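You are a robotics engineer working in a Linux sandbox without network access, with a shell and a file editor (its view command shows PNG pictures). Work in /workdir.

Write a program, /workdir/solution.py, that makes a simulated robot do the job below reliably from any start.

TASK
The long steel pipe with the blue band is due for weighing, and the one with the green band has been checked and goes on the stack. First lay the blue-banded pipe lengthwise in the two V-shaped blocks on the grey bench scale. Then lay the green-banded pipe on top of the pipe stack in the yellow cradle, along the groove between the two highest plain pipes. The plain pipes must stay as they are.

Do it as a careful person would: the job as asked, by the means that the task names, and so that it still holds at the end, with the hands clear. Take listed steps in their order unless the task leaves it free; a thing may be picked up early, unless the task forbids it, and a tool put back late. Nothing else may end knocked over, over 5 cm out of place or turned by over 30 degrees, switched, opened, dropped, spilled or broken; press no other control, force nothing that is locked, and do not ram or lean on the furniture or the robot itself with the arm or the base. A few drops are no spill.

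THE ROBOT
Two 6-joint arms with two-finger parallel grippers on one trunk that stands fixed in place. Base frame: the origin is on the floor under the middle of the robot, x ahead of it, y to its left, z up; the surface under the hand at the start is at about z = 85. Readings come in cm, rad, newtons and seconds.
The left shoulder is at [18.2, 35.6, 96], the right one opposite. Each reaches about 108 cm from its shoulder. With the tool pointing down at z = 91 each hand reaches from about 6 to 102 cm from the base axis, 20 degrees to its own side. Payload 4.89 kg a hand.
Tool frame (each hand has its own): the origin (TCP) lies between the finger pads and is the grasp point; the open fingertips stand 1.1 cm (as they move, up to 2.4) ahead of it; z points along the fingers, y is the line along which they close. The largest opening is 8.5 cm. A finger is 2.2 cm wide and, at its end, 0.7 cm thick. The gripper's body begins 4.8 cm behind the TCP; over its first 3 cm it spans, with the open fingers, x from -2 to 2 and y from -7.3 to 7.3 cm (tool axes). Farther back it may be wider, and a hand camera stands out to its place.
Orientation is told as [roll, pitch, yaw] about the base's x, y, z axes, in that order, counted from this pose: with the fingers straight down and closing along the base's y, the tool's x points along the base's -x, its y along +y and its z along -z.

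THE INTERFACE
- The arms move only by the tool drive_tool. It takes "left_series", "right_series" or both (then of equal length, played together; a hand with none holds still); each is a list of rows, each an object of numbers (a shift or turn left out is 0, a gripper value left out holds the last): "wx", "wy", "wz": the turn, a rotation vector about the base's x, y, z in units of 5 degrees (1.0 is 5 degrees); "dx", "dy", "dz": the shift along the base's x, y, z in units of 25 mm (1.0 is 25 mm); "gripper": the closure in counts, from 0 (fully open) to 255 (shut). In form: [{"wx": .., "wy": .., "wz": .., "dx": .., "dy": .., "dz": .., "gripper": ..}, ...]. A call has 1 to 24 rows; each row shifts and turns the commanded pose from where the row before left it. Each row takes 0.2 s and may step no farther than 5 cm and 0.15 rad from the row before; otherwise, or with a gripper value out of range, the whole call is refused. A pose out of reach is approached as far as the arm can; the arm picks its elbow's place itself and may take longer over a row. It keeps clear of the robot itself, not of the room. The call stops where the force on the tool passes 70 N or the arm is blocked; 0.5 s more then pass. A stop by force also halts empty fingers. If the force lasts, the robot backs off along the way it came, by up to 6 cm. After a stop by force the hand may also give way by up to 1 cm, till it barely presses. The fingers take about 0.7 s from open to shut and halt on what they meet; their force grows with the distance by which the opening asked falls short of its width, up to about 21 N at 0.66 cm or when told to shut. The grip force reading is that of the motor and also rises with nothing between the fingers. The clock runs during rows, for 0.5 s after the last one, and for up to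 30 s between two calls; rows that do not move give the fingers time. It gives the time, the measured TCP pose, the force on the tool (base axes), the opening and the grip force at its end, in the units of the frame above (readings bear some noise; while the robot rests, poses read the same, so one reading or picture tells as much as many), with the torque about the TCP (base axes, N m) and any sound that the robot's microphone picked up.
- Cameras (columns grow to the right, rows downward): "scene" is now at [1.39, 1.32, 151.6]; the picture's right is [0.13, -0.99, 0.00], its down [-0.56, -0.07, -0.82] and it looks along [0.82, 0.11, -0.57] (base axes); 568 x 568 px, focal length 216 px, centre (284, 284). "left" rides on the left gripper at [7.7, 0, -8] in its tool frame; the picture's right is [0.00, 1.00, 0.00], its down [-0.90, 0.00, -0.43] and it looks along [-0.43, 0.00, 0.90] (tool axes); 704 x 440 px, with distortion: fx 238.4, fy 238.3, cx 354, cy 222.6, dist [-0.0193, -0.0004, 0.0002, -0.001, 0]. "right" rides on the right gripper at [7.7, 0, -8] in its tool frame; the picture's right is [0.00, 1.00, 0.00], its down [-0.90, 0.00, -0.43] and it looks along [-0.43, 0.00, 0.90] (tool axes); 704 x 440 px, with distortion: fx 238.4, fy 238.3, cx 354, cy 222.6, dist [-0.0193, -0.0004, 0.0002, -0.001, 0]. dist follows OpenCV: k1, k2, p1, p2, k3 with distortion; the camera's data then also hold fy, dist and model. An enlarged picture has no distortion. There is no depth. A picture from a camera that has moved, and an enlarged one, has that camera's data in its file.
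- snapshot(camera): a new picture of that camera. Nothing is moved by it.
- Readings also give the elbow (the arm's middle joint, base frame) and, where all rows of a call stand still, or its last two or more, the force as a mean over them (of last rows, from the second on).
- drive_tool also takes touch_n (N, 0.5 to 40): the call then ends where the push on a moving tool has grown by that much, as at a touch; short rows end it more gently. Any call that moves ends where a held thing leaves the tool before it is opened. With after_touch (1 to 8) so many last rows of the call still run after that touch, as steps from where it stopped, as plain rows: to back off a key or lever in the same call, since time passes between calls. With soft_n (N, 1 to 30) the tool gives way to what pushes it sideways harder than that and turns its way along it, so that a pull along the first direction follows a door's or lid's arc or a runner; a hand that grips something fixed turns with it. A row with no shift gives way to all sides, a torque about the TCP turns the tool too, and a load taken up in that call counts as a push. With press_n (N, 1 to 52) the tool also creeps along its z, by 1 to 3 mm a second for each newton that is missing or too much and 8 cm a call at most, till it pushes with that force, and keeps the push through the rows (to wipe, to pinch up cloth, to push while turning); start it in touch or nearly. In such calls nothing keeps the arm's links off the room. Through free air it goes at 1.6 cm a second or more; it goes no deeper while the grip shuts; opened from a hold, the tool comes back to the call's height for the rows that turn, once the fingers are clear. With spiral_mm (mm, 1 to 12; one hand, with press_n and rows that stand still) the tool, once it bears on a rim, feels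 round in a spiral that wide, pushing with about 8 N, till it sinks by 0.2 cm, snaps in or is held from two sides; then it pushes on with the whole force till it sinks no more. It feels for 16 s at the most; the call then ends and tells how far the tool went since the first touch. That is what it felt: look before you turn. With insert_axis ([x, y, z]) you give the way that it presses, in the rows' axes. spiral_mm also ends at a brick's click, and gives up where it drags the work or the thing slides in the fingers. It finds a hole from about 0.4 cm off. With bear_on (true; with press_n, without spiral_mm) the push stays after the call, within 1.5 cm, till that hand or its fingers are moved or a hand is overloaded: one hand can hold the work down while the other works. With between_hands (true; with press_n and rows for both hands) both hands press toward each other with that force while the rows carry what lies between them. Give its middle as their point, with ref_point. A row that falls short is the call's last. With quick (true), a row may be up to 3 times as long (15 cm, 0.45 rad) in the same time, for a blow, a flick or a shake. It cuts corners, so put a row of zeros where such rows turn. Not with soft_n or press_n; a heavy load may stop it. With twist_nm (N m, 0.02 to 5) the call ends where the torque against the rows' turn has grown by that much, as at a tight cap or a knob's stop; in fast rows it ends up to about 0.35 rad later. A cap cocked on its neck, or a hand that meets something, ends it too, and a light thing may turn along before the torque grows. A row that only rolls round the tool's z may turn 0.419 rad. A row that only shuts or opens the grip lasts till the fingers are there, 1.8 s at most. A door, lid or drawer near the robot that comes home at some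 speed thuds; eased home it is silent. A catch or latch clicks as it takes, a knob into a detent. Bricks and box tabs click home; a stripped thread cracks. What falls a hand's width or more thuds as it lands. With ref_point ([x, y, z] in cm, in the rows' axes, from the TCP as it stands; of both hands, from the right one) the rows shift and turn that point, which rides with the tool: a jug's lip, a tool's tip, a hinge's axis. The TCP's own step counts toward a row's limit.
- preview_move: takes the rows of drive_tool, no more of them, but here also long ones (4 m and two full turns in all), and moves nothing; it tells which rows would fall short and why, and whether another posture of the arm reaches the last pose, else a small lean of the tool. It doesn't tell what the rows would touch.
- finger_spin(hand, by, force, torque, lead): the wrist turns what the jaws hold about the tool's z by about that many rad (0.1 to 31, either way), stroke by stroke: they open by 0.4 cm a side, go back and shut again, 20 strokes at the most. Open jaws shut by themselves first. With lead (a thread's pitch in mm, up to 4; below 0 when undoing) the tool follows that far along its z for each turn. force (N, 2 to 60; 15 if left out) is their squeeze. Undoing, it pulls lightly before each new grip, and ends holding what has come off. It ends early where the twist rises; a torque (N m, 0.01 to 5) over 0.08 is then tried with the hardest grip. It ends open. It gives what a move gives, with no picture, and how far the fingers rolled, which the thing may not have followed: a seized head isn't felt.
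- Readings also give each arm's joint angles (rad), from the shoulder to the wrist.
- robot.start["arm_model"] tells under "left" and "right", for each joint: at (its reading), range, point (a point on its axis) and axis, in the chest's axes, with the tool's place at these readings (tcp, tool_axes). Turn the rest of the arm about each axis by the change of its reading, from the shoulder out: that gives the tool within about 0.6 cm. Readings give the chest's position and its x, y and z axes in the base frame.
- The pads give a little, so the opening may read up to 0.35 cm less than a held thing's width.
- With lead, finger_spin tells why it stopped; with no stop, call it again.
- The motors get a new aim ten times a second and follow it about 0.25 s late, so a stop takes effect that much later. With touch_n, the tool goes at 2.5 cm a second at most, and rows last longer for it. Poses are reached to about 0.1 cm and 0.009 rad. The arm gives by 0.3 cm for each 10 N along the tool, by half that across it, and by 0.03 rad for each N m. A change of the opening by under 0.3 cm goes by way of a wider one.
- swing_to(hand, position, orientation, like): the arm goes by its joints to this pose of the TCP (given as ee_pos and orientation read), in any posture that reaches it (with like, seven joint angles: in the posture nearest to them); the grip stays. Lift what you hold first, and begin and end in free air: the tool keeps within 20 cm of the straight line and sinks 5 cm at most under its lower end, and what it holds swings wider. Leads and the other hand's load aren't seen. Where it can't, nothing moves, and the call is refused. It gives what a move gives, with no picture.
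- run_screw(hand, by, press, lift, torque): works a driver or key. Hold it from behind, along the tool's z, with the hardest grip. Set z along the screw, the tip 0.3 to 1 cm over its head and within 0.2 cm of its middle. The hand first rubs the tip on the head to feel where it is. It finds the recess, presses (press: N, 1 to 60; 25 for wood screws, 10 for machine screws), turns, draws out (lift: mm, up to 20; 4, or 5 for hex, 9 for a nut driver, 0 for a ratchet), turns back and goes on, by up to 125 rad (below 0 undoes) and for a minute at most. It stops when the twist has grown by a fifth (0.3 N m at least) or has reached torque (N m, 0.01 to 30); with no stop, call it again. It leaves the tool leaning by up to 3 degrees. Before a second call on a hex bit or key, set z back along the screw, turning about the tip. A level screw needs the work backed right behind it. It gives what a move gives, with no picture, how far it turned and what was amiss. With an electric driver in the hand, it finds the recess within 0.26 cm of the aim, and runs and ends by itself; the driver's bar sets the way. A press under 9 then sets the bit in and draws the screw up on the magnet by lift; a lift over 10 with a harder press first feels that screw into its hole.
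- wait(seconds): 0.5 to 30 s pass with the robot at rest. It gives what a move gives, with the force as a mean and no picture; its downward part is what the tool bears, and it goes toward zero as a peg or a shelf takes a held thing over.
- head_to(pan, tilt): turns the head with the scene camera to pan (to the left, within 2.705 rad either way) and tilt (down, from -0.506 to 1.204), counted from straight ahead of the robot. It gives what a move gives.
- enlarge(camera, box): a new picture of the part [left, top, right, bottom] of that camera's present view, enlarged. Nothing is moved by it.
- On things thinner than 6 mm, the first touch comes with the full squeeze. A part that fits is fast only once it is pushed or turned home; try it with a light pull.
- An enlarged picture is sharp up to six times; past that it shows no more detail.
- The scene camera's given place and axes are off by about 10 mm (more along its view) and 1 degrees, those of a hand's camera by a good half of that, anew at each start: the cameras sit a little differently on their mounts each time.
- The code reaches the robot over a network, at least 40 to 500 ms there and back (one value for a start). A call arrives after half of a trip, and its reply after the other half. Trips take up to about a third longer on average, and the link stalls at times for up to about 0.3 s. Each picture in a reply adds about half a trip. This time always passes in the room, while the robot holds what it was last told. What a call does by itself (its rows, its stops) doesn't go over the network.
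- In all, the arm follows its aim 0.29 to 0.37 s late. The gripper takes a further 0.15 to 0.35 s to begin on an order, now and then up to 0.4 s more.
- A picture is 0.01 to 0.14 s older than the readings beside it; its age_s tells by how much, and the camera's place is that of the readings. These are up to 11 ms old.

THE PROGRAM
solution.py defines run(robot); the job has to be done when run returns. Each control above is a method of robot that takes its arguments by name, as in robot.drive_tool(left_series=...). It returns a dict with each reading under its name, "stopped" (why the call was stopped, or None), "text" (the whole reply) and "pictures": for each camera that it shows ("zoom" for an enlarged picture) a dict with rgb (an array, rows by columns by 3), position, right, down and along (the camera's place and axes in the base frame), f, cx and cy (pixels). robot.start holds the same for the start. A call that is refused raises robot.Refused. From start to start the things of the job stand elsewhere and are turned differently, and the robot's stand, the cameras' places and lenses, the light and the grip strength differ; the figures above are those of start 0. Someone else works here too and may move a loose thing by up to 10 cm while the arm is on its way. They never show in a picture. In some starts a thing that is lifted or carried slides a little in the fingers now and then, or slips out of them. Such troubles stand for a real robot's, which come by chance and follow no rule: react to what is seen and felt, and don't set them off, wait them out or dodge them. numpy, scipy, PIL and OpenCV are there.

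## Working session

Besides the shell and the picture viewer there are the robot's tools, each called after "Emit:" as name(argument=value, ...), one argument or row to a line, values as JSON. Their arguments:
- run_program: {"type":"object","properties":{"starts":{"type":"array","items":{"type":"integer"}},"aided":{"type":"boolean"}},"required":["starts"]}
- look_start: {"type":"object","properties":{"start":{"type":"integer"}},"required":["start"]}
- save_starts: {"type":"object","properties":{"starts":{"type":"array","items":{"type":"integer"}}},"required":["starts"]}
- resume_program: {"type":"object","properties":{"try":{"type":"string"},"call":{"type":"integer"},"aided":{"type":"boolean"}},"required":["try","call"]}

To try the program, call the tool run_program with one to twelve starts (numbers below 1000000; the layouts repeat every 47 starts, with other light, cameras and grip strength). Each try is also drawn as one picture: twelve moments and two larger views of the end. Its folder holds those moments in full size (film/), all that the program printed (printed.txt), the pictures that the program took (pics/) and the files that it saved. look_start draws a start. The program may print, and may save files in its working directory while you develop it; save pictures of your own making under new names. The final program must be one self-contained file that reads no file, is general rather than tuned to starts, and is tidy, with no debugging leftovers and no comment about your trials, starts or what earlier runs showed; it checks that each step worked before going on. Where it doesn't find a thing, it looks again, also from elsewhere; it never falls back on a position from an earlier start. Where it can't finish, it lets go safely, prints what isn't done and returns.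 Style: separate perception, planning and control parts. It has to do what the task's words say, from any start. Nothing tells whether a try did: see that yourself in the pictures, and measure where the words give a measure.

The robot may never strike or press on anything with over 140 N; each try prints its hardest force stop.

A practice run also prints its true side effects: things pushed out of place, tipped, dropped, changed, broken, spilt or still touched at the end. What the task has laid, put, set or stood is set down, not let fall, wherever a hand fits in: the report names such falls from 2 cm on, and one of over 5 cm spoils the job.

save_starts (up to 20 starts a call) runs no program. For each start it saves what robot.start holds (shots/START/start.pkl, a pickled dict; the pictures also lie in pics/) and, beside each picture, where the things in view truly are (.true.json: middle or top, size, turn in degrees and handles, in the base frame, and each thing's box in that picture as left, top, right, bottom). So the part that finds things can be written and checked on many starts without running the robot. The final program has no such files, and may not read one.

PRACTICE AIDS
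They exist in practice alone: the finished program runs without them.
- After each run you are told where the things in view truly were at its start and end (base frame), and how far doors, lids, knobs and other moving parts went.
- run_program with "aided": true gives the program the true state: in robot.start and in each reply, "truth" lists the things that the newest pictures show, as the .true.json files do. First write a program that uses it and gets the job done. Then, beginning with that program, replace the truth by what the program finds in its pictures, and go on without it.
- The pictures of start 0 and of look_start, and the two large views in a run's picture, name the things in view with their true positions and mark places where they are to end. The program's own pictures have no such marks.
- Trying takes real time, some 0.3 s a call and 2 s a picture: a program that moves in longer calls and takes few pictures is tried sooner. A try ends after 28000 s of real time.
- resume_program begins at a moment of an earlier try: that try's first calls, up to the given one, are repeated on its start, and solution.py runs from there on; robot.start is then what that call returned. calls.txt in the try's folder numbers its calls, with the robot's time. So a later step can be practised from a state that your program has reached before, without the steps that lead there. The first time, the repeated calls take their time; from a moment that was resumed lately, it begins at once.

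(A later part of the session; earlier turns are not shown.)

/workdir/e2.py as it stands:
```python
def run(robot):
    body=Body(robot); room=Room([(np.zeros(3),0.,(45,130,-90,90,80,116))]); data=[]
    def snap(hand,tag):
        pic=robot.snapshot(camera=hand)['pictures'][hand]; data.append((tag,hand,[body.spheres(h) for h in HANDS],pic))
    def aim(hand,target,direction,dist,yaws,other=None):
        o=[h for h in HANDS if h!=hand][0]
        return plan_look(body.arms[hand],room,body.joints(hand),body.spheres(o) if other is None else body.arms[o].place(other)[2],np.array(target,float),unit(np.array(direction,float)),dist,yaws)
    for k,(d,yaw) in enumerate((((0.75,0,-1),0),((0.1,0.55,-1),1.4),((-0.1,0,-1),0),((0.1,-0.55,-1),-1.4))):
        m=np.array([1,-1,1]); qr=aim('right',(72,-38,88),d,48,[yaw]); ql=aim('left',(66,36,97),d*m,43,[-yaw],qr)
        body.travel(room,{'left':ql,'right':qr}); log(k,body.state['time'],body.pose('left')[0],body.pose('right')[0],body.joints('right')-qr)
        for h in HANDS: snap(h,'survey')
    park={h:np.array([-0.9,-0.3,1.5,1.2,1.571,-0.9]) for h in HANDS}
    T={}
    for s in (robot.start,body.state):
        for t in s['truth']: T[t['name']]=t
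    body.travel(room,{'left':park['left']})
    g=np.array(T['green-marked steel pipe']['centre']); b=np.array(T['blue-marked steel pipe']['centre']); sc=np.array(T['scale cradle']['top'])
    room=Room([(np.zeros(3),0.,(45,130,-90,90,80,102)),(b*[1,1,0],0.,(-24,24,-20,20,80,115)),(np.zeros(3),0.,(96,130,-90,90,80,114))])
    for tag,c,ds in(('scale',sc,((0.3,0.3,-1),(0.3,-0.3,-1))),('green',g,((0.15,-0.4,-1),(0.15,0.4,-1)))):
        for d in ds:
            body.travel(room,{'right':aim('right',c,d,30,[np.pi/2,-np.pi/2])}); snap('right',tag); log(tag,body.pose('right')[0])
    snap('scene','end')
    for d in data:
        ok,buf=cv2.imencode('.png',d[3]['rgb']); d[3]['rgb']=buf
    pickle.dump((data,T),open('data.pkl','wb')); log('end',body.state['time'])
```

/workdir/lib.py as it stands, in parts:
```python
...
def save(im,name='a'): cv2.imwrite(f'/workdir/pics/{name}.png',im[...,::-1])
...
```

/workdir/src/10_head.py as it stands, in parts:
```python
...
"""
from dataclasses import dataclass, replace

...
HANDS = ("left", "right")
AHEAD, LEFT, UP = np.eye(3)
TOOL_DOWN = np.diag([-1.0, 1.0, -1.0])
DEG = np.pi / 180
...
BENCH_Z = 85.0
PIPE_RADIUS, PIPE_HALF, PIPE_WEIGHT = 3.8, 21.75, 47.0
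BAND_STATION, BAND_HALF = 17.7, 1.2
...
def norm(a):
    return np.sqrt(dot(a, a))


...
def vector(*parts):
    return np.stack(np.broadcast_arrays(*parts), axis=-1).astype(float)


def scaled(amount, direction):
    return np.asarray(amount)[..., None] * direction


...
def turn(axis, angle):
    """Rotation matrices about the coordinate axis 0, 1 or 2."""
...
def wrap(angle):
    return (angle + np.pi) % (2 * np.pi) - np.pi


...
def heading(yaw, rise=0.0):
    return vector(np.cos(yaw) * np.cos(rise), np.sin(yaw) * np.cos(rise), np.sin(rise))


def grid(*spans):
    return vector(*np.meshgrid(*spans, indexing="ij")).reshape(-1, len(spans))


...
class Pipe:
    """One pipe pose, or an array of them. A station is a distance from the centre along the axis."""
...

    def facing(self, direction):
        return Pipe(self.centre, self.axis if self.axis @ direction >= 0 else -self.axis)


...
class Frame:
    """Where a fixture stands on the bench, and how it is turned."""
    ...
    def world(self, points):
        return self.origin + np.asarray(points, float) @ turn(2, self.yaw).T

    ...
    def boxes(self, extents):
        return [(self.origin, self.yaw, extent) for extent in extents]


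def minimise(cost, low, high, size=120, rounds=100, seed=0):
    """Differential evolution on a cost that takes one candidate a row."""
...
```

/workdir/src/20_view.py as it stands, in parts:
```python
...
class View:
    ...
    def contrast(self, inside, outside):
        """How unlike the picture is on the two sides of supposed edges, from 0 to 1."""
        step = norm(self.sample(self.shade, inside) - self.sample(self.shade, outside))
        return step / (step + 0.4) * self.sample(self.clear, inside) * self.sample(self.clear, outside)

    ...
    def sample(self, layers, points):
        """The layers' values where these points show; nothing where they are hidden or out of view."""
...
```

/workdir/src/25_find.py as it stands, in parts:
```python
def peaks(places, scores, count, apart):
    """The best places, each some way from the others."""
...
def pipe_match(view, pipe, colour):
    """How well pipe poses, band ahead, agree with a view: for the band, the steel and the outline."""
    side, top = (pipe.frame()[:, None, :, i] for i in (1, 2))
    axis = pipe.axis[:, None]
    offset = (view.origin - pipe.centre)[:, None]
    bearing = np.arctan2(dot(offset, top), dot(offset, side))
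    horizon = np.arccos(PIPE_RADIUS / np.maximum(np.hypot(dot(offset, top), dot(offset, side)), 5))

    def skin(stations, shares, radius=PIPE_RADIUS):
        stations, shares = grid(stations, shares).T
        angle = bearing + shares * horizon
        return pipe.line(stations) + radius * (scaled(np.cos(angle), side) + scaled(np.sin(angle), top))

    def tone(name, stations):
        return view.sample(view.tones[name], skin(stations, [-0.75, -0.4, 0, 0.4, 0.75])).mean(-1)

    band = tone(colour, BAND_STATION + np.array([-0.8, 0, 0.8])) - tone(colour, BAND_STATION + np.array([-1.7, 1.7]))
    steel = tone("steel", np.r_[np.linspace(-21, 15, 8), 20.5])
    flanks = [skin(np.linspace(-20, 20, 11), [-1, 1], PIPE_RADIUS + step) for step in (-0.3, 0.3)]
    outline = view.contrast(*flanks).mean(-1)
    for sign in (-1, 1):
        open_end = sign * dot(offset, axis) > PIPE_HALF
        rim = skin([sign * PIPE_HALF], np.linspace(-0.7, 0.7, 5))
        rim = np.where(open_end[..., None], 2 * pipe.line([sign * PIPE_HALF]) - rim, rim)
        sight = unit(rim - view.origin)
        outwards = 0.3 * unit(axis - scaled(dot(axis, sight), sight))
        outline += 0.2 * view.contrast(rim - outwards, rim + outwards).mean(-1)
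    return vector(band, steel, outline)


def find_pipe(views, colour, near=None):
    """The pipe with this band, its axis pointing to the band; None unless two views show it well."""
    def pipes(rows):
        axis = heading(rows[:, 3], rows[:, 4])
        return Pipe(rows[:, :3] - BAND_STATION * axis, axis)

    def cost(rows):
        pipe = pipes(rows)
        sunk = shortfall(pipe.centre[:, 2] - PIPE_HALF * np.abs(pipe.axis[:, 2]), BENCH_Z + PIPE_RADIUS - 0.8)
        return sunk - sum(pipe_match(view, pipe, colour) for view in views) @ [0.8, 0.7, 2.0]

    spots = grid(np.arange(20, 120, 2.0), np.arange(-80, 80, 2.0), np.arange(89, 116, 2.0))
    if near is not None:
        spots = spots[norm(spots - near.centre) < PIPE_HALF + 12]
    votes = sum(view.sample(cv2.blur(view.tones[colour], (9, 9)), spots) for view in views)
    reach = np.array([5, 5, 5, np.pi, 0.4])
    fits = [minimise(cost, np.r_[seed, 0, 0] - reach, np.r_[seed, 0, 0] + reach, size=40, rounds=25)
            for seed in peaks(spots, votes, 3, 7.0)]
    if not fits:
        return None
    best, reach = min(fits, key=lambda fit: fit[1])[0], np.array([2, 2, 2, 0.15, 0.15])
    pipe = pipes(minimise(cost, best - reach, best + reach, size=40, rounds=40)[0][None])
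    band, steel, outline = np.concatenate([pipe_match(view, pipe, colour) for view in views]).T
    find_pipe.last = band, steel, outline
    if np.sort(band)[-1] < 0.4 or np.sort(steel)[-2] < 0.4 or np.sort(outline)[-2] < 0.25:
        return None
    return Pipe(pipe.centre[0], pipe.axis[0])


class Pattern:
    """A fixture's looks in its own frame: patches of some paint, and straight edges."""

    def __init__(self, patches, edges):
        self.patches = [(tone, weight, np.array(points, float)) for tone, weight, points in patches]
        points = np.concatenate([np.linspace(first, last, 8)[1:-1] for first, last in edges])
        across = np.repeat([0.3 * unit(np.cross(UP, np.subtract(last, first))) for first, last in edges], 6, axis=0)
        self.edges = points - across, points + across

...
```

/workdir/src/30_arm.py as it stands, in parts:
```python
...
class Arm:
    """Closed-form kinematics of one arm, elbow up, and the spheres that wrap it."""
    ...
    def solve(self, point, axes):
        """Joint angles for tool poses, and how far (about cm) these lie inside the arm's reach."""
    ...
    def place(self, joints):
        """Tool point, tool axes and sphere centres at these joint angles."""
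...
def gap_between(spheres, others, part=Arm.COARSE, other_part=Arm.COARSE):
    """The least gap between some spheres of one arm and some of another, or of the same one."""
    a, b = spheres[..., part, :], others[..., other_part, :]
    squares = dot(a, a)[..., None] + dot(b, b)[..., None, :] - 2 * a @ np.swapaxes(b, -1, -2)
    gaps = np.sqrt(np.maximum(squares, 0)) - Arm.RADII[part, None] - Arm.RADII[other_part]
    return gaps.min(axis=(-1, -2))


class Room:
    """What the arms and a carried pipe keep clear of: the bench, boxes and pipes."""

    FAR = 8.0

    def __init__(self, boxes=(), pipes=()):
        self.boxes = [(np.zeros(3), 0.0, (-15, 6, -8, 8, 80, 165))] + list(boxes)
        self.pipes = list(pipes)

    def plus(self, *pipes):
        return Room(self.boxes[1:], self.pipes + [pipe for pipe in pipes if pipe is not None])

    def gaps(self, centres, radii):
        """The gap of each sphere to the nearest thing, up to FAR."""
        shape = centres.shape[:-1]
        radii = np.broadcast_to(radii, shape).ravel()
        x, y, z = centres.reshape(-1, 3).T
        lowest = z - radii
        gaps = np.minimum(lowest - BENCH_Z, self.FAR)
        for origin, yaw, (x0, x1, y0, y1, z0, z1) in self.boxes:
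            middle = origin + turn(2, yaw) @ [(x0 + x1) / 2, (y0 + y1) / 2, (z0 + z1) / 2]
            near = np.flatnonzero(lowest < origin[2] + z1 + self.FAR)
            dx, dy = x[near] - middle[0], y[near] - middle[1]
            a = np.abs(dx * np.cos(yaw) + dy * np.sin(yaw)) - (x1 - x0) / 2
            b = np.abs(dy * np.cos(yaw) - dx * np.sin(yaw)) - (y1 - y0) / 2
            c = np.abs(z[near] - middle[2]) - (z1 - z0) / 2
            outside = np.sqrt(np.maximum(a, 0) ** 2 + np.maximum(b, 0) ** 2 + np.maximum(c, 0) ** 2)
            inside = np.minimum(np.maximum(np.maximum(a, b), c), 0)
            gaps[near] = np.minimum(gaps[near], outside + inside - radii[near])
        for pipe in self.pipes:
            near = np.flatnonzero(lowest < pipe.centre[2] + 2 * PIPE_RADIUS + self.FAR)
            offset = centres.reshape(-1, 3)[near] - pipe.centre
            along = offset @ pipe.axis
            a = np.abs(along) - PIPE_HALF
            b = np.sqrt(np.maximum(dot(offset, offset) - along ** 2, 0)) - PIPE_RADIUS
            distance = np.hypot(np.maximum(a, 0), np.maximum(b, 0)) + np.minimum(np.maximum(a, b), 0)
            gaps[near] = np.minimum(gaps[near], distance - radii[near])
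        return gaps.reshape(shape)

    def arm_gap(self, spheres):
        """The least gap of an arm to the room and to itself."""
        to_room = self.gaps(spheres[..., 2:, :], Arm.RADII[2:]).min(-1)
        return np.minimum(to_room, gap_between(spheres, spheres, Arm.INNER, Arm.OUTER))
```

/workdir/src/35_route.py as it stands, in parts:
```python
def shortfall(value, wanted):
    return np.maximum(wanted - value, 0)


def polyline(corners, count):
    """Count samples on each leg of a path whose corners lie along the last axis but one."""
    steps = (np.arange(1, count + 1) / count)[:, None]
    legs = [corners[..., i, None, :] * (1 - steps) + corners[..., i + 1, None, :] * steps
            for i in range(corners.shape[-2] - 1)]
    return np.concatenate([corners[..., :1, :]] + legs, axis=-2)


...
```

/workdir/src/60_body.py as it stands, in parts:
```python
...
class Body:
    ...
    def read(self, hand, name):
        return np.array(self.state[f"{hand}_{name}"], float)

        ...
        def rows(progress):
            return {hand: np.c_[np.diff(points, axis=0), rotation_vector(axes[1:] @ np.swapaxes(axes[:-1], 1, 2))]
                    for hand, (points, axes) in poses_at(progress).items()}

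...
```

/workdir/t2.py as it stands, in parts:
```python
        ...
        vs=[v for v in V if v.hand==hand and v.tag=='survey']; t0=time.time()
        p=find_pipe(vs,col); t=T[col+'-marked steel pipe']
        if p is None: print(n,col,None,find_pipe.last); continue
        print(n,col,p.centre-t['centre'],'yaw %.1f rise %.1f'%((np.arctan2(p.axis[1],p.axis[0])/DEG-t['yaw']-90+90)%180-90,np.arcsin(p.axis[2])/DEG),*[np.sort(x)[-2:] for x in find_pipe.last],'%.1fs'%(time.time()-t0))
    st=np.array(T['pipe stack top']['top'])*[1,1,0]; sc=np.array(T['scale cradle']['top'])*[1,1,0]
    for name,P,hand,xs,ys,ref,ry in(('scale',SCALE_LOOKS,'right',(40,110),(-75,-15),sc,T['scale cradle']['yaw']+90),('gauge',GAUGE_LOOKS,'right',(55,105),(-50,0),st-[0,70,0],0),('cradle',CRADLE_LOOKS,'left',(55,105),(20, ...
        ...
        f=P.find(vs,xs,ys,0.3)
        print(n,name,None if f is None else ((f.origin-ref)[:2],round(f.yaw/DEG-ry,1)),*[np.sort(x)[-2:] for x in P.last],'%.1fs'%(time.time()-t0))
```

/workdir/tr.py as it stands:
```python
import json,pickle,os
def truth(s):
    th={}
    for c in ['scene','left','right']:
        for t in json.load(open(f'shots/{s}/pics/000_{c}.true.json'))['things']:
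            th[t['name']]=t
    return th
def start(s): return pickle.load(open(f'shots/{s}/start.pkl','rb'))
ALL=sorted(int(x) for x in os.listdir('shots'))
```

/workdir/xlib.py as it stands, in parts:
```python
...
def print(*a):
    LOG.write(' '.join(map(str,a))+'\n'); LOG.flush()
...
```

```bash
cd /workdir; python3 - <<'E'
s=open('src/25_find.py').read()
a=s.index("def find_pipe"); b=s.index("class Pattern")
s=s[:a]+'''def find_pipe(views, colour, likely=None):
    """The pipe with this band, its axis pointing to the band; None unless two views show it well."""
    def pipes(rows):
        axis = heading(rows[:, 3], rows[:, 4])
        return Pipe(rows[:, :3] - BAND_STATION * axis, axis)

    def cost(rows):
        pipe = pipes(rows)
        sunk = shortfall(pipe.centre[:, 2] - PIPE_HALF * np.abs(pipe.axis[:, 2]), BENCH_Z + PIPE_RADIUS - 0.8)
        return sunk - sum(pipe_match(view, pipe, colour) for view in views) @ [1.5, 0.7, 2.0]

    def fit(seed, reach, rounds):
        return minimise(cost, np.subtract(seed, reach), np.add(seed, reach), size=40, rounds=rounds)

    spots = grid(np.arange(20, 120, 2.0), np.arange(-80, 80, 2.0), np.arange(89, 116, 2.0))
    spots = spots[spots[:, 2] < 102] if likely is None else spots[norm(spots - likely.centre) < PIPE_HALF + 14]
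    votes = sum(view.sample(cv2.blur(view.tones[colour], (9, 9)), spots) for view in views)
    fits = [fit([*seed, 0, 0], [5, 5, 5, np.pi, 0.4], 25) for seed in peaks(spots, votes, 3, 7.0)]
    for axis in (() if likely is None else (likely.axis, -likely.axis)):
        seed = [*likely.centre + BAND_STATION * axis, np.arctan2(axis[1], axis[0]), np.arcsin(axis[2])]
        fits.append(fit(seed, [3, 3, 1.5, 0.1, 0.05], 20))
    if not fits:
        return None
    pipe = pipes(fit(min(fits, key=lambda found: found[1])[0], [1.5, 1.5, 1.5, 0.1, 0.1], 40)[0][None])
    band, steel, edges = np.sort(np.concatenate([pipe_match(view, pipe, colour) for view in views]).T)
    find_pipe.last = band, steel, edges
    return Pipe(pipe.centre[0], pipe.axis[0]) if band[-1] > 0.4 and steel[-2] > 0.4 and edges[-2] > 0.25 else None


'''+s[b:]
s=s.replace("    outline = view.contrast(*flanks)","    edges = view.contrast(*flanks)").replace("outline += 0.2","edges += 0.2").replace("vector(band, steel, outline)","vector(band, steel, edges)")
open('src/25_find.py','w').write(s)
s=open('t2.py').read()
s=s.replace("p=find_pipe(vs,col); t=T[col+'-marked steel pipe']","t=T[col+'-marked steel pipe']; p=find_pipe(vs,col,Pipe(np.array(t['centre'])+[.5,.4,0],AHEAD) if col=='blue' else None)")
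s=s.replace("np.array(T['pipe stack top']['top'])*[1,1,0]","np.array(T['blue-marked steel pipe']['centre'])*[1,1,0]+[.2,0,0]")
s=s.replace("(f.origin-ref)[:2],round(f.yaw/DEG-ry,1)","np.r_[(f.origin-ref)[:2],f.yaw/DEG-ry]")
open('t2.py','w').write(s)
E
python3 t2.py | sort -s -k2,2
```

```text
0 blue [ 0.38  0.   -0.03] yaw -0.1 rise -0.1 [0.59 1.  ] [0.45 0.81] [0.5  0.71] 1.0s
4 blue [-0.12  0.02 -0.84] yaw 0.5 rise 2.8 [1. 1.] [0.53 0.96] [0.59 0.79] 0.9s
8 blue [ 0.03 -0.37 -0.31] yaw -0.5 rise 0.4 [0.97 0.99] [0.43 0.98] [0.39 0.85] 1.0s
10 blue [ 0.07 -0.   -1.07] yaw 0.7 rise 2.8 [0.99 1.  ] [0.62 0.94] [0.64 0.82] 0.9s
14 blue [ 0.12 -0.05 -0.83] yaw 0.2 rise 2.6 [0.99 1.  ] [0.52 0.94] [0.58 0.78] 0.9s
16 blue [ 0.02 -0.11 -1.11] yaw 0.3 rise 2.9 [0.99 0.99] [0.55 0.9 ] [0.62 0.79] 0.9s
19 blue None (array([0.4 , 0.92, 0.99, 1.  ]), array([0.21, 0.32, 0.39, 0.86]), array([0.33, 0.34, 0.36, 0.76]))
31 blue [-0.09 -0.33 -0.7 ] yaw -0.4 rise 1.9 [0.99 0.99] [0.43 0.93] [0.4  0.78] 0.9s
40 blue [ 0.08  0.24 -1.15] yaw 0.6 rise 2.9 [0.99 1.  ] [0.57 0.94] [0.62 0.81] 0.9s
46 blue [-0.02  0.29 -1.6 ] yaw 0.8 rise 4.2 [1. 1.] [0.41 0.88] [0.46 0.7 ] 1.0s
0 cradle [ 0.32  0.06 -0.58] [0.5 0.5] [0.45 0.48] 0.2s
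4 cradle [-0.05 -0.12 -0.04] [0.5 0.5] [0.44 0.55] 0.2s
8 cradle [-0.04  0.09 -0.37] [0.3  0.41] [0.4  0.45] 0.2s
10 cradle [ 0.02 -0.22  0.23] [0.5  0.54] [0.42 0.5 ] 0.2s
14 cradle [ 0.13 -0.21 -0.15] [0.39 0.5 ] [0.43 0.54] 0.2s
16 cradle [-0.01 -0.18 -0.18] [0.43 0.46] [0.43 0.52] 0.2s
19 cradle [ 0.11  0.25 -0.37] [0.49 0.5 ] [0.46 0.51] 0.2s
31 cradle None [0.26 0.29] [0.4 0.4] 0.2s
40 cradle None [0.23 0.25] [0.41 0.49] 0.2s
46 cradle [-0.04  0.13  0.2 ] [0.49 0.5 ] [0.39 0.47] 0.2s
0 gauge [ 0.01 -0.57  0.12] [0.79 0.89] [0.26 0.38] 0.2s
4 gauge [ 0.06 -0.46 -0.25] [0.9  1.12] [0.33 0.34] 0.2s
8 gauge [ 0.18 -0.5   0.36] [0.82 0.89] [0.39 0.39] 0.2s
10 gauge [ 0.39 -0.35 -0.24] [0.81 0.97] [0.31 0.42] 0.2s
14 gauge [-1.02  0.1  -0.32] [0.54 0.71] [0.31 0.39] 0.2s
16 gauge [ 0.07 -0.48 -1.19] [0.77 0.79] [0.36 0.41] 0.2s
19 gauge [-0.12 -0.5   0.13] [0.81 1.17] [0.32 0.36] 0.2s
31 gauge [-0.1  -0.17 -0.29] [0.8  1.17] [0.29 0.32] 0.2s
40 gauge [-0.07 -0.28 -0.44] [1.04 1.23] [0.35 0.36] 0.2s
46 gauge [-0.99  0.1   1.7 ] [0.73 0.79] [0.34 0.34] 0.2s
0 green [ 0.01 -0.07  0.26] yaw 0.2 rise -0.8 [0.94 0.97] [0.56 0.78] [0.6  0.96] 0.7s
4 green [ 0.03  0.29 -0.36] yaw 1.7 rise -1.9 [0.66 0.86] [0.81 0.86] [0.77 0.91] 0.7s
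8 green [0.21 0.09 0.17] yaw 0.2 rise 0.7 [0.39 0.86] [0.65 0.76] [0.64 0.98] 0.7s
10 green [ 0.06  0.05 -0.18] yaw -5.6 rise 12.9 [0.96 0.98] [0.63 0.77] [0.69 0.9 ] 0.7s
14 green [0.14 0.18 0.08] yaw -7.2 rise 9.5 [0.4  0.92] [0.72 0.83] [0.67 0.85] 0.7s
16 green [ 0.39 -0.16 -0.61] yaw 1.3 rise 2.2 [0.01 0.87] [0.52 0.71] [0.67 0.89] 0.7s
19 green [-0.09 -0.13 -0.07] yaw -32.3 rise 1.5 [0.84 0.96] [0.79 0.88] [0.8  0.96] 0.7s
31 green [ 0.04  0.38 -0.13] yaw -10.3 rise -3.0 [0.77 0.92] [0.76 0.84] [0.79 1.02] 0.7s
40 green [ 0.04 -0.02 -0.19] yaw -0.1 rise 0.2 [0.74 0.9 ] [0.79 0.87] [0.71 0.83] 0.7s
46 green [ 0.06  0.01 -0.25] yaw 31.6 rise -11.3 [0.41 0.89] [0.76 0.78] [0.77 0.86] 0.7s
0 scale [-0.31  0.29  1.72] [0.88 0.96] [0.51 0.56] 0.2s
4 scale [ 0.38  0.2  -1.72] [0.93 0.99] [0.45 0.48] 0.2s
8 scale [-1.85  1.78  7.07] [0.85 0.88] [0.21 0.27] 0.2s
10 scale [-0.02  0.13 -0.36] [0.99 1.  ] [0.5  0.58] 0.2s
14 scale [-0.07 -0.07  0.53] [0.45 1.  ] [0.61 0.62] 0.2s
16 scale [-0.17  0.05 -0.62] [0.96 0.98] [0.42 0.49] 0.2s
19 scale [-0.14  0.05  0.58] [0.   0.75] [0.46 0.59] 0.2s
31 scale [0.11 0.02 0.05] [0.   0.81] [0.46 0.47] 0.2s
40 scale [29.78 34.22 19.59] [0.24 0.32] [0.19 0.25] 0.2s
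46 scale [-0.2   0.48  0.18] [0.94 0.98] [0.41 0.49] 0.2s
```

```bash
cd /workdir; python3 - <<'E'
s=open('src/30_arm.py').read()
a=s.index("class Room")
s=s[:a]+'''class Room:
    """What the arms and a carried pipe keep clear of: named lists of boxes and pipes."""

    FAR = 6.0

    def __init__(self, **parts):
        self.parts = parts
        self.things = [thing for part in parts.values() for thing in part if thing is not None]

    def changed(self, **parts):
        return Room(**{**self.parts, **parts})

    def gaps(self, centres, radii):
        """The gap of each sphere to the nearest thing, up to FAR."""
        shape = centres.shape[:-1]
        radii = np.broadcast_to(radii, shape).astype(np.float32).ravel()
        points = np.ascontiguousarray(centres.reshape(-1, 3).T, np.float32)
        low, high = points - radii - self.FAR, points + radii + self.FAR
        gaps = np.full(len(radii), self.FAR, np.float32)
        for thing in self.things:
            middle, axes, half = thing.extent()
            least, most = np.float32([middle - np.abs(axes) @ half, middle + np.abs(axes) @ half])
            near = np.flatnonzero((low[2] < most[2]) & (low[1] < most[1]) & (high[1] > least[1])
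                                  & (low[0] < most[0]) & (high[0] > least[0]))
            local = np.abs(axes.T @ (points[:, near] - middle[:, None]))
            if isinstance(thing, Pipe):
                local, half = np.array([local[0], np.hypot(local[1], local[2])]), half[:2]
            beyond = local - half[:, None]
            distance = np.sqrt((np.maximum(beyond, 0) ** 2).sum(0)) + np.minimum(beyond.max(0), 0)
            gaps[near] = np.minimum(gaps[near], distance - radii[near])
        return gaps.reshape(shape)

    def arm_gap(self, spheres):
        """The least gap of an arm to the room and to itself."""
        to_room = self.gaps(spheres[..., 2:, :], Arm.RADII[2:]).min(-1)
        return np.minimum(to_room, gap_between(spheres, spheres, Arm.INNER, Arm.OUTER))

    def pipe_gaps(self, pipe):
        """The gaps at points all over a pipe: along its length and round both rims."""
        ring = PIPE_RADIUS * np.roll(heading(np.arange(8) * np.pi / 4), 1, axis=-1)
        points = np.r_[scaled(np.linspace(-18, 18, 13), AHEAD), ring + PIPE_HALF * AHEAD, ring - PIPE_HALF * AHEAD]
        return self.gaps(pipe.centre[..., None, :] + points @ np.swapaxes(pipe.frame(), -1, -2),
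                         np.r_[np.full(13, PIPE_RADIUS), np.zeros(16)])
'''
s=s.replace('''    a, b = spheres[..., part, :], others[..., other_part, :]
''','''    a, b = spheres[..., part, :].astype(np.float32), others[..., other_part, :].astype(np.float32)
''').replace('''    gaps = np.sqrt(np.maximum(squares, 0)) - Arm.RADII[part, None] - Arm.RADII[other_part]
''','''    gaps = np.sqrt(np.maximum(squares, 0)) - np.float32(Arm.RADII[part, None] + Arm.RADII[other_part])
''')
open('src/30_arm.py','w').write(s)
s=open('src/10_head.py').read()
s=s.replace('''    def facing(self''','''    def extent(self):
        return self.centre, self.frame(), np.array([PIPE_HALF, PIPE_RADIUS, PIPE_RADIUS])

    def facing(self''')
s=s.replace('''        return [(self.origin, self.yaw, extent) for extent in extents]
''','''        return [Box(self, *np.reshape(extent, (3, 2)).T) for extent in extents]


@dataclass
class Box:
    frame: Frame
    low: np.ndarray
    high: np.ndarray

    def extent(self):
        return self.frame.world((self.low + self.high) / 2), turn(2, self.frame.yaw), (self.high - self.low) / 2
''')
open('src/10_head.py','w').write(s)
E
cat > src/38_site.py <<'E'


# ======================================================================================
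# Planning: the fixtures, and the places where a pipe can lie
# ======================================================================================

BASE = Frame(np.zeros(3), 0.0)
BENCH_BOXES = [(20, 130, -150, 150, 60, BENCH_Z)]
TRUNK_BOXES = [(-15, 6, -8, 8, 80, 165)]
SCALE_BOXES = [(-17.3, 13.6, -19.2, 6.2, 80, 90.2), (-11.3, -8.9, -4.3, 4.3, 80, 94.2), (11, 13.3, -4.3, 4.3, 80, 94.2)]
GAUGE_BOXES = [
    (-25, 33, -5.3, 5.3, 80, 87), (-24, -11, -1.3, 1.3, 80, 88.5), (-1, 4, -9.6, -5, 80, 89.3),  # bed, rail, key
    (-11.2, -8.7, -4.2, 4.2, 80, 92.5), (16, 18.5, -4.2, 4.2, 80, 92.5),  # V-blocks
    (-26.5, -22.2, -4.6, 4.6, 80, 99.5), (25.6, 33, -5.2, 5.2, 80, 101), (25.6, 36, -8, 8, 101, 112),  # anvil, stop, display
    (31.5, 41, -21, -11, 80, 112), (10, 14, 8.5, 15.5, 80, 92.8), (8, 18.5, 18.5, 48.5, 80, 91.3),  # bottle, stamp, caps
    (-30, 12, -75, -44, 80, 87), (-14, 14, -62, -46, 80, 96), (12, 40, -75, -44, 80, 110)]  # deburring machine
CRADLE_BOXES = [(x - 2.5, x + 2.5, y - 2.3, y + 2.3, 80, 97) for x in (-14, 14) for y in (-17.4, 17.4)]
STACK_FACE = [(side * 3.85 * row, 110.9 - 6.57 * row) for row in (1, 2, 3) for side in (-1, 1)]
GROOVE_Z, VEE_Z, NEAR_VEE = 110.9, 96.1, -10.1


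def furnish(scale, gauge, cradle):
    plain = [Pipe(cradle.world([0, y, z]), heading(cradle.yaw)) for y, z in STACK_FACE]
    return Room(bench=BASE.boxes(BENCH_BOXES), trunk=BASE.boxes(TRUNK_BOXES), scale=scale.boxes(SCALE_BOXES),
                gauge=gauge.boxes(GAUGE_BOXES), cradle=cradle.boxes(CRADLE_BOXES) + plain)


@dataclass
class Berth:
    """A range of pipe poses to choose from, by three numbers within bounds.

    choose() gives their courses, with the axis pointing from the right hand to the left, and their costs.
    """
    support: str
    bounds: list
    choose: callable


def bench_berth(spot):
    def choose(x, y, yaw):
        cost = 0.003 * (x - spot[0]) ** 2 + 0.002 * (y - spot[1]) ** 2 + 2 * (yaw - np.pi / 2) ** 2
        return vector(x, y, BENCH_Z + PIPE_RADIUS, yaw, 0), cost

    return Berth("bench", [(36, 70), (spot[1] - 15, spot[1] + 15), (55 * DEG, 125 * DEG)], choose)


def groove_berth(cradle):
    """In the groove, the near end standing out so that the right hand can hold it."""
    def choose(short, *_):
        return vector(*cradle.world(vector(-short, 0, GROOVE_Z)).T, cradle.yaw, 0), 0.01 * short ** 2

    return Berth("cradle", [(0, 16), (0, 0), (0, 0)], choose)


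def vee_berth(scale):
    """In both V-blocks, perhaps a little short of their middle."""
    def choose(short, *_):
        return vector(*scale.world(vector(-short, 0, VEE_Z)).T, scale.yaw + np.pi, 0), 0.2 * short

    return Berth("scale", [(0, 7), (0, 0), (0, 0)], choose)


def ramp_berth(scale):
    """The far part in the near V-block and the near end on the bench."""
    def choose(short, skew, _):
        rise = np.arcsin((VEE_Z + 0.3 - BENCH_Z - PIPE_RADIUS) / (PIPE_HALF + short))
        centre = scale.world([NEAR_VEE, 0, VEE_Z + 0.3]) - scaled(short, heading(scale.yaw + skew, rise))
        return vector(*centre.T, scale.yaw + skew + np.pi, -rise), 0.05 * short + 20 * skew ** 2

    return Berth("scale", [(6, 17), (-15 * DEG, 5 * DEG), (0, 0)], choose)
E
cat > src/40_plan.py <<'E'


# ======================================================================================
# Planning: grips and the ways of a pipe
# ======================================================================================

GRIP_DEPTH, JAM_ANGLE, STANDOFF = 0.9, 23 * DEG, 7.5
MARGINS = np.r_[np.full(11, 2.5), np.full(6, 1.2), np.full(6, 0.4)]
GRIP_BOUNDS = [(-19, 19), (-70 * DEG, 70 * DEG), (-3 * DEG, 7 * DEG), (-1, 1)]


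def course_of(pipe):
    """A pipe pose as x, y, z, yaw, rise and roll."""
    return np.r_[pipe.centre, np.arctan2(pipe.axis[1], pipe.axis[0]), np.arcsin(pipe.axis[2]), 0]


def pipe_on(course):
    return Pipe(course[..., :3], heading(course[..., 3], course[..., 4]))


def course_axes(course):
    return turn(2, course[..., 3]) @ turn(1, -course[..., 4]) @ turn(0, course[..., 5])


@dataclass
class Grip:
    """Where a hand holds: its lean round the pipe, its pitch along it, its camera's side and its way of jamming."""
    station: float
    lean: float
    pitch: float
    flip: float
    twist: float

    def pose(self, course, jam=0.0, back=0.0):
        frame = course_axes(course)
        axes = frame @ (turn(0, self.lean) @ TOOL_DOWN @ turn(2, np.pi * (self.flip > 0)) @ turn(1, self.pitch)
                        @ turn(2, np.sign(self.twist) * jam * JAM_ANGLE))
        return course[..., :3] + scaled(self.station, frame[..., 0]) + scaled(GRIP_DEPTH - back, axes[..., 2]), axes


@dataclass
class Move:
    """Grips and the corners of the pipe's course."""
    grips: dict
    corners: np.ndarray


def handling_cost(arms, room, grips, course):
    """Faults and unease of taking a pipe at a course's first pose, leading it along and leaving it at the last."""
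    stages = np.concatenate([course[:, [0, 0]], course, course[:, [-1, -1]]], axis=1)
    jam, back = np.r_[0, 0, np.ones(course.shape[1]), 0, 0], np.r_[STANDOFF, np.zeros(course.shape[1] + 2), STANDOFF]
    faults, unease, spheres = 0, 0, []
    for hand, grip in grips.items():
        joints, slack = arms[hand].solve(*grip.pose(stages, jam, back))
        spheres.append(arms[hand].place(joints)[2])
        gaps = room.gaps(spheres[-1][..., 2:, :], Arm.RADII[2:])
        faults += (shortfall(slack, 1.2).max(-1) + shortfall(gaps, MARGINS).max((-1, -2))
                   + shortfall(gap_between(spheres[-1], spheres[-1], Arm.INNER, Arm.OUTER), 0.5).max(-1)
                   + shortfall(1.2, np.abs(np.diff(joints, axis=1))).max((-1, -2)))
        leans = grip.lean + course[..., 5]
        unease += (0.15 * shortfall(slack, 5).max(-1) + 0.4 * shortfall(gaps[..., 11:], 1.5).max((-1, -2))
                   + 0.8 * (leans ** 2).max(-1) + 30 * grip.pitch[:, 0] ** 2)
    if len(spheres) == 2:
        between = gap_between(*spheres).min(-1)
        faults, unease = faults + shortfall(between, 0.8), unease + 0.15 * shortfall(between, 3)
    return faults, unease


def search(build, cost, bounds, size, rounds):
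    """The move without faults that is least uneasy, or None."""
    def total(rows):
        faults, unease = cost(rows)
        return 6 * faults + unease

    for seed in range(2):
        best = minimise(total, *np.transpose(bounds), size, rounds, seed)[0][None]
        search.last = cost(best)
        if cost(best)[0][0] < 0.1:
            grips, corners = build(best)
            return Move({hand: Grip(*(part.item() for part in astuple(grip))) for hand, grip in grips.items()}, corners[0])
    return None


def plan_carry(arms, room, pipe, berth):
    """Both hands lift a pipe, whose axis points to the left hand, and lay it in a berth."""
    start = course_of(pipe)

    def build(rows):
        columns = rows.T[..., None]
        grips = {"left": Grip(*columns[:4], columns[8]), "right": Grip(*columns[4:8], -columns[8])}
        goal = np.c_[berth.choose(*rows.T[10:13])[0], rows[:, 9]]
        goal[:, 3] = start[3] + wrap(goal[:, 3] - start[3])
        up = start + np.c_[scaled(rows[:, 13] * rows[:, 14], pipe.axis) + scaled(rows[:, 14], UP), 0 * rows[:, :3]]
        over = goal + scaled(rows[:, 15], np.r_[UP, 0, 0, 0])
        via = (up + over) / 2 + np.c_[rows[:, 16:20], 0 * rows[:, :1], rows[:, 20]]
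        return grips, np.stack(np.broadcast_arrays(start, up, via, over, goal), axis=1)

    def cost(rows):
        grips, corners = build(rows)
        course = polyline(corners, 6)[:, [0, 2, 6, 7, 8, 9, 10, 11, 12, 13, 14, 15, 16, 17, 18, 22, 24]]
        faults, unease = handling_cost(arms, room, grips, course[:, [0, 2, 4, 6, 8, 10, 12, 14, 16]])
        gaps, wanted = room.pipe_gaps(pipe_on(course)), np.full(course.shape[:2] + (1,), 2.0) + np.zeros(29)
        for end, beside in ((0, 1), (-1, -2)):
            raised = course[:, beside, 2] - course[:, end, 2]
            wanted[:, end], wanted[:, beside] = gaps[:, end], np.minimum(gaps[:, end] + 0.4 * raised[:, None], 1.5)
        beside = room.changed(bench=[], **{berth.support: []} if berth.support != "bench" else {})
        room_left = beside.pipe_gaps(pipe_on(corners[:, -1])).min(-1)
        left, right = rows[:, 0], rows[:, 4]
        share = np.maximum(left, -right) / np.maximum(left - right, 1)
        faults += shortfall(gaps, wanted).max((-1, -2)) + shortfall(room_left, 1.0) + 20 * shortfall(0.85, share)
        unease += (berth.choose(*rows.T[10:13])[1] + 8 * (share - 0.5) ** 2 + 0.3 * shortfall(room_left, 3)
                   + 0.8 * (rows[:, 1] - rows[:, 5]) ** 2 + 0.02 * (corners[:, 1:4, 2].sum(-1) - 3 * BENCH_Z)
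                   + 0.02 * norm(rows[:, 16:18]) + 0.3 * norm(rows[:, 19:21]) + 0.3 * np.abs(rows[:, 13])
                   + 0.2 * shortfall(gaps[:, 2:-2], 3.5).max((-1, -2)))
        return faults, unease

    bounds = ([(0, 19)] + GRIP_BOUNDS[1:] + [(-19, 0)] + GRIP_BOUNDS[1:] + [(-1, 1), (-1.1, 1.1)] + berth.bounds
              + [(-0.6, 0.6), (3.5, 18), (3.5, 18), (-25, 12), (-20, 20), (-8, 15), (-0.7, 0.7), (-0.4, 0.4)])
    return search(build, cost, bounds, 90, 110)


def plan_slide(arms, room, hand, corners, stations=(-19, 19), best_station=0):
    """One hand leads a pipe along a course on which it stays supported."""
    course = polyline(corners, 4)

    def build(rows):
        return {hand: Grip(*rows.T[..., None])}, corners[None]

    def cost(rows):
        faults, unease = handling_cost(arms, room, build(rows)[0], np.tile(course, (len(rows), 1, 1)))
        return faults, unease + 0.003 * (rows[:, 0] - best_station) ** 2

    return search(build, cost, [stations] + GRIP_BOUNDS[1:] + [(-1, 1)], 40, 30)
E
sed -i 's/from dataclasses import dataclass, replace/from dataclasses import astuple, dataclass, replace/' src/10_head.py
cat > t3.py <<'E'
exec(open('lib.py').read())
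from tr import *
import sys
np.set_printoptions(precision=1,suppress=True,linewidth=190)
S0=start(0); arms={h:Arm(h,S0) for h in HANDS}
def site(n):
    T=truth(n); b=np.array(T['blue-marked steel pipe']['centre']); sc=T['scale cradle']; g=T['green-marked steel pipe']
    cradle=Frame(b*[1,1,0]+[.2,0,0],0.); gauge=Frame(cradle.origin-[0,70,0],0.); scale=Frame(np.array(sc['top'])*[1,1,0],(sc['yaw']+90)*DEG)
    return scale,gauge,cradle,Pipe(b,AHEAD),Pipe(np.array(g['centre']),heading((g['yaw']+90)*DEG))
def show(tag,m,t0):
    f,u=search.last
    if m is None: print(tag,'NONE faults %.2f'%f[0],'%.0fs'%(time.time()-t0)); return
    print(tag,'f%.2f u%.1f %.0fs'%(f[0],u[0],time.time()-t0),*['%s s%.0f l%.0f p%.0f f%d t%d'%(h[0],g.station,g.lean/DEG,g.pitch/DEG,g.flip>0,g.twist>0) for h,g in m.grips.items()],'goal',m.corners[-1]/[1,1,1,DEG,DEG,DEG],'z',m.corners[:,2],flush=True)
if __name__=='__main__':
  print(arms['left'].low,arms['left'].high)
  for n in map(int,sys.argv[1:]):
    scale,gauge,cradle,blue,green=site(n); room=furnish(scale,gauge,cradle)
    spot=np.array([47,cradle.origin[1]-38]); bp=Pipe(np.r_[spot,88.8],LEFT)
    t0=time.time(); m=plan_carry(arms,room,bp,groove_berth(cradle)); show(f'{n} T4',m,t0)
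    t0=time.time(); m=plan_carry(arms,room.changed(green=[green]),bp,vee_berth(scale)); show(f'{n} T2 {scale.origin[:2]}',m,t0)
    if m is None:
        t0=time.time(); m=plan_carry(arms,room.changed(green=[green]),bp,ramp_berth(scale)); show(f'{n} S2',m,t0)
    t0=time.time(); m=plan_carry(arms,room.changed(blue=[Pipe(scale.world([0,0,VEE_Z]),AHEAD)]),green.facing([-1,.5,0]),bench_berth(spot)); show(f'{n} T3 {green.centre}',m,t0)
E
export OMP_NUM_THREADS=1 OPENBLAS_NUM_THREADS=1; python3 t3.py 0 1 & python3 t3.py 3 39; wait
```

```text
[-3.  -1.7  0.  -1.2 -3.  -3.1] [3.  2.  2.9 4.8 3.  3.1]
0 T4 NONE faults 1.03 4s
0 T2 [ 74.  -37.2] f0.00 u2.1 2s l s19 l0 p-1 f1 t1 r s-8 l-0 p-0 f1 t0 goal [ 74.  -37.2  96.1 180.    0.   28.7] z [ 88.8 100.6 116.1 102.1  96.1]
[-3.  -1.7  0.  -1.2 -3.  -3.1] [3.  2.  2.9 4.8 3.  3.1]
3 T4 NONE faults 0.40 4s
3 T2 [ 61.7 -45.5] f0.00 u3.3 2s l s13 l15 p4 f1 t0 r s-8 l-14 p3 f1 t1 goal [ 61.6 -45.5  96.1 180.    0.   29. ] z [ 88.8 104.  111.7 102.2  96.1]
0 T3 [ 79.8 -20.   94.4] f0.00 u2.4 2s l s11 l13 p-2 f1 t1 r s-8 l-13 p-2 f1 t0 goal [  46.6   16.1   88.8 -266.8    0.    -0.1] z [ 94.4 107.5 103.2  92.4  88.8]
3 T3 [ 79.8 -25.   94.4] f0.00 u2.5 2s l s11 l20 p-3 f1 t1 r s-9 l-7 p-2 f1 t0 goal [  46.5   10.5   88.8 -267.1    0.    -6. ] z [ 94.4 109.3  93.1  92.3  88.8]
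39 T4 f0.00 u5.1 2s l s10 l-15 p-2 f0 t0 r s-19 l15 p-3 f0 t1 goal [ 70.4  40.  110.9   0.    0.   16. ] z [ 88.8  93.1 118.5 114.4 110.9]
39 T2 [ 83.  -50.5] NONE faults 3.43 4s
39 S2 f0.00 u4.0 2s l s12 l10 p2 f1 t0 r s-16 l-0 p0 f1 t1 goal [ 60.9 -48.1  93.6 168.8 -12.8  36.5] z [ 88.8 103.6 111.2 105.5  93.6]
1 T4 NONE faults 0.41 4s
1 T2 [ 88.5 -45.5] NONE faults 2.68 4s
1 S2 f0.00 u3.2 2s l s15 l10 p1 f1 t1 r s-19 l-0 p-0 f1 t0 goal [ 65.5 -43.7  93.5 172.2 -12.5  24. ] z [ 88.8 102.8 113.7 105.4  93.5]
39 T3 [ 84.9 -30.   94.4] f0.00 u3.9 2s l s11 l45 p-3 f1 t1 r s-6 l16 p-3 f1 t0 goal [  49.5    5.9   88.8 -265.7    0.   -30.1] z [ 94.4 108.6 101.6  92.7  88.8]
1 T3 [ 84.8 -25.   94.4] f0.00 u3.9 2s l s16 l20 p6 f1 t0 r s-7 l-7 p-2 f1 t1 goal [  46.5   11.1   88.8 -268.4    0.    -5.4] z [ 94.4 109.1  93.6  92.4  88.8]
```

```bash
cd /workdir; cat > t4.py <<'E'
exec(open('t3.py').read().split("if __name__")[0])
n=int(sys.argv[1]); scale,gauge,cradle,blue,green=site(n); room=furnish(scale,gauge,cradle)
spot=np.array([47,cradle.origin[1]-38]); bp=Pipe(np.r_[spot,88.8],LEFT)
def search(build,cost,bounds,size,rounds):
    def total(rows):
        f,u=cost(rows); return W*f+u
    for W in (2,6):
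      for size,rounds in((60,300),(150,250)):
        for seed in range(3):
            t0=time.time(); best=minimise(total,*np.transpose(bounds),size,rounds,seed)[0]; f,u=cost(best[None])
            print(n,W,size,rounds,'f%.2f u%.2f %.0fs'%(f[0],u[0],time.time()-t0),best[:11]/[1,DEG,DEG,1,1,DEG,DEG,1,1,DEG,1])
plan_carry(arms,room,bp,groove_berth(cradle))
E
export OMP_NUM_THREADS=1 OPENBLAS_NUM_THREADS=1; python3 t4.py 0 >/tmp/a & python3 t4.py 43; wait; cat /tmp/a
```

```text
43 2 60 300 f1.05 u6.54 4s [ 10.7 -31.   -1.7  -0.7 -19.   14.7  -1.7  -1.   -0.9  45.9  10.7]
43 2 60 300 f1.04 u6.56 4s [ 10.9 -31.   -1.8  -0.9 -19.   14.7  -1.4  -0.7  -1.   45.9  10.8]
43 2 60 300 f1.05 u6.53 4s [ 10.7 -31.   -1.7  -0.5 -19.   14.7  -1.8  -0.3  -0.8  46.   10.7]
43 2 150 250 f1.05 u6.54 6s [ 10.7 -31.   -1.7  -0.8 -19.   14.7  -1.7  -0.8  -0.8  45.9  10.7]
43 2 150 250 f1.04 u6.54 6s [ 10.8 -31.   -1.8  -0.9 -19.   14.7  -1.5  -0.8  -0.7  45.9  10.8]
43 2 150 250 f1.05 u6.54 6s [ 10.8 -31.   -1.8  -0.7 -19.   14.7  -1.6  -0.8  -0.8  45.9  10.7]
43 6 60 300 f1.04 u6.57 4s [ 11.1 -30.8  -1.7  -0.9 -19.   14.7  -0.4  -0.8  -0.9  45.6  11.2]
43 6 60 300 f1.04 u6.58 4s [ 11.2 -30.8  -1.7  -0.8 -19.   14.7  -0.3  -0.9  -0.5  45.6  11.2]
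43 6 60 300 f1.04 u6.59 4s [ 11.  -30.8  -1.4  -0.7 -19.   14.7  -0.5  -0.9  -0.4  45.6  11.1]
43 6 150 250 f1.03 u6.58 6s [ 11.2 -30.8  -1.8  -0.6 -19.   14.7  -0.3  -0.9  -0.5  45.6  11.2]
43 6 150 250 f1.04 u6.57 6s [ 11.2 -30.8  -1.7  -0.8 -19.   14.7  -0.6  -0.8  -0.8  45.7  11.1]
43 6 150 250 f1.04 u6.57 6s [ 11.2 -30.8  -1.8  -1.  -19.   14.7  -0.4  -0.4  -0.8  45.6  11.2]
0 2 60 300 f1.04 u6.18 4s [ 10.9 -30.9  -1.   -1.  -15.6  14.7  -0.7  -0.9  -0.2  45.7   9.4]
0 2 60 300 f1.04 u6.18 4s [ 10.9 -30.9  -0.9  -0.7 -15.6  14.7  -0.9  -0.4  -0.4  45.7   9.4]
0 2 60 300 f1.04 u6.21 4s [ 11.  -30.8  -0.9  -0.6 -15.7  14.7  -0.5  -0.4  -0.4  45.6   9.5]
0 2 150 250 f1.04 u6.18 6s [ 10.9 -30.9  -0.7  -0.8 -15.6  14.7  -0.8  -0.3  -0.5  45.7   9.4]
0 2 150 250 f1.04 u6.18 6s [ 11.  -30.9  -0.9  -0.8 -15.6  14.7  -0.9  -0.4  -0.5  45.7   9.4]
0 2 150 250 f1.04 u6.18 6s [ 10.9 -30.9  -1.1  -0.8 -15.6  14.7  -0.8  -0.3  -0.7  45.7   9.4]
0 6 60 300 f1.03 u6.22 4s [ 11.1 -30.7  -1.1  -0.2 -15.8  14.7   0.3  -0.5  -0.7  45.5   9.7]
0 6 60 300 f1.03 u6.25 4s [ 11.1 -30.7  -1.   -0.1 -15.8  14.7   0.4  -0.9  -0.2  45.5   9.7]
0 6 60 300 f1.03 u6.24 4s [ 11.1 -30.7  -1.1  -0.9 -15.8  14.7   0.2  -0.6  -1.   45.5   9.6]
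0 6 150 250 f1.03 u6.22 6s [ 11.  -30.7  -0.9  -0.9 -15.8  14.7   0.4  -0.2  -0.7  45.5   9.7]
0 6 150 250 f1.03 u6.22 6s [ 11.2 -30.7  -1.   -0.5 -15.8  14.7   0.4  -0.9  -0.6  45.5   9.7]
0 6 150 250 f1.03 u6.22 6s [ 11.2 -30.7  -1.   -0.8 -15.8  14.7   0.4  -0.5  -0.5  45.5   9.7]
```

```bash
cd /workdir; cat > dbg.py <<'E'
def explain(room,grips,corners,k=3):
    course=polyline(corners,k)
    stages=np.concatenate([course[[0,0]],course,course[[-1,-1]]]); jam=np.r_[0,0,np.ones(len(course)),0,0]; back=np.r_[STANDOFF,np.zeros(len(course)+2),STANDOFF]
    sp=[]
    for h,g in grips.items():
        q,sl=arms[h].solve(*g.pose(stages,jam,back)); s=arms[h].place(q)[2]; sp.append(s)
        gaps=room.gaps(s[:,2:],Arm.RADII[2:])-MARGINS
        print(h,'slack',sl); print('   gap-m',gaps.min(-1)); print('   which',gaps.argmin(-1)+2); print('   self',gap_between(s,s,Arm.INNER,Arm.OUTER)); print('   q6',q[:,5])
    if len(sp)==2: print('between',gap_between(*sp))
    print('pipe',room.pipe_gaps(pipe_on(course)).min(-1)); print(corners/[1,1,1,DEG,DEG,DEG])
def xsearch(build,cost,bounds,size,rounds):
    def total(rows):
        f,u=cost(rows); return 6*f+u
    best=minimise(total,*np.transpose(bounds),60,300,0)[0][None]; search.last=cost(best)
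    grips,corners=build(best)
    return Move({hand: Grip(*(part.item() for part in astuple(grip))) for hand, grip in grips.items()}, corners[0])
E
cat > t4.py <<'E'
exec(open('t3.py').read().split("if __name__")[0]); exec(open('dbg.py').read()); search=xsearch
n=int(sys.argv[1]); scale,gauge,cradle,blue,green=site(n); room=furnish(scale,gauge,cradle)
spot=np.array([47,cradle.origin[1]-38]); bp=Pipe(np.r_[spot,88.8],LEFT)
m=plan_carry(arms,room,bp,groove_berth(cradle)); show('T4',m,time.time()); explain(room,m.grips,m.corners)
E
python3 t4.py 0
```

```text
T4 f1.03 u6.2 0s l s11 l-31 p-1 f0 t0 r s-16 l15 p0 f0 t1 goal [ 66.3  50.  110.9   0.    0.   45.5] z [ 88.8  99.3 118.7 114.4 110.9]
left slack [ 5.   5.   5.   5.6  6.4  7.3 10.4 10.3 10.4 10.5 10.4  9.7 10.  10.  10.  10.   7.6]
   gap-m [ 3.5 -1.  -0.9  2.6  3.5  3.5  3.5  3.5  3.5  3.5  3.5  2.6  1.4  0.3 -0.9 -1.   3.5]
   which [ 2 23 23 23  2  2  2  2  2  2  2 24 24 24 24 24  2]
   self [10.8 10.9 10.9 12.  13.5 15.1 22.  26.2 26.2 26.2 26.2 26.2 26.2 26.2 26.2 26.2 26.2]
   q6 [ 1.8  1.7  2.1  2.2  2.2  2.2  1.7  1.4  1.1  0.7  0.5  0.2  0.2  0.2  0.2 -0.2 -0.2]
right slack [10.4 10.4 10.4 10.4 10.4 10.4 10.   9.1  7.6  6.2  6.2  1.2  1.5  1.8  2.1  2.1  6.5]
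   gap-m [ 1.7 -0.   0.1  1.6  2.9  3.5  3.5  3.5  3.5  3.5  2.9  0.  -0.  -0.  -0.  -0.   1.7]
   which [16 24 24 16 16  2  2  2  2  2  4  3  3  3  3  3  3]
   self [26.2 26.2 26.2 26.2 26.2 26.2 26.2 26.2 26.2 26.2 26.2 26.2 26.2 26.2 26.2 26.2 26.2]
   q6 [-1.1 -1.1 -0.7 -0.7 -0.7 -0.7 -0.5 -0.2  0.1  0.6  1.1  1.6  1.6  1.6  1.6  1.2  1.1]
between [14.8 13.2 12.7 12.7 12.7 12.7 12.7 12.7 12.7 12.7 10.   7.7  8.2  8.6  8.9  8.7 10.5]
pipe [0.  3.5 4.7 4.2 3.2 3.5 6.  5.4 3.9 3.2 2.1 1.  0. ]
[[ 47.   12.   88.8  90.    0.    0. ]
 [ 47.   10.5  99.3  90.    0.    0. ]
 [ 56.6  26.1 118.7  45.    0.   22.7]
 [ 66.3  50.  114.4   0.    0.   45.5]
 [ 66.3  50.  110.9   0.    0.   45.5]]
```

```bash
cd /workdir; ls runs/016_start10/film; python3 -c "
from PIL import Image
import glob
f=sorted(glob.glob('runs/016_start10/film/*'))
im=Image.open(f[3]); print(im.size); im.save('pics/a.png')"; grep -n -i "trunk\|mast" *.py | head
```

```text
00_0s.png
01_8s.png
02_8s.png
03_13s.png
04_19s.png
05_19s.png
06_27s.png
07_27s.png
08_34s.png
09_38s.png
10_38s.png
11_39s.png
(640, 400)
```

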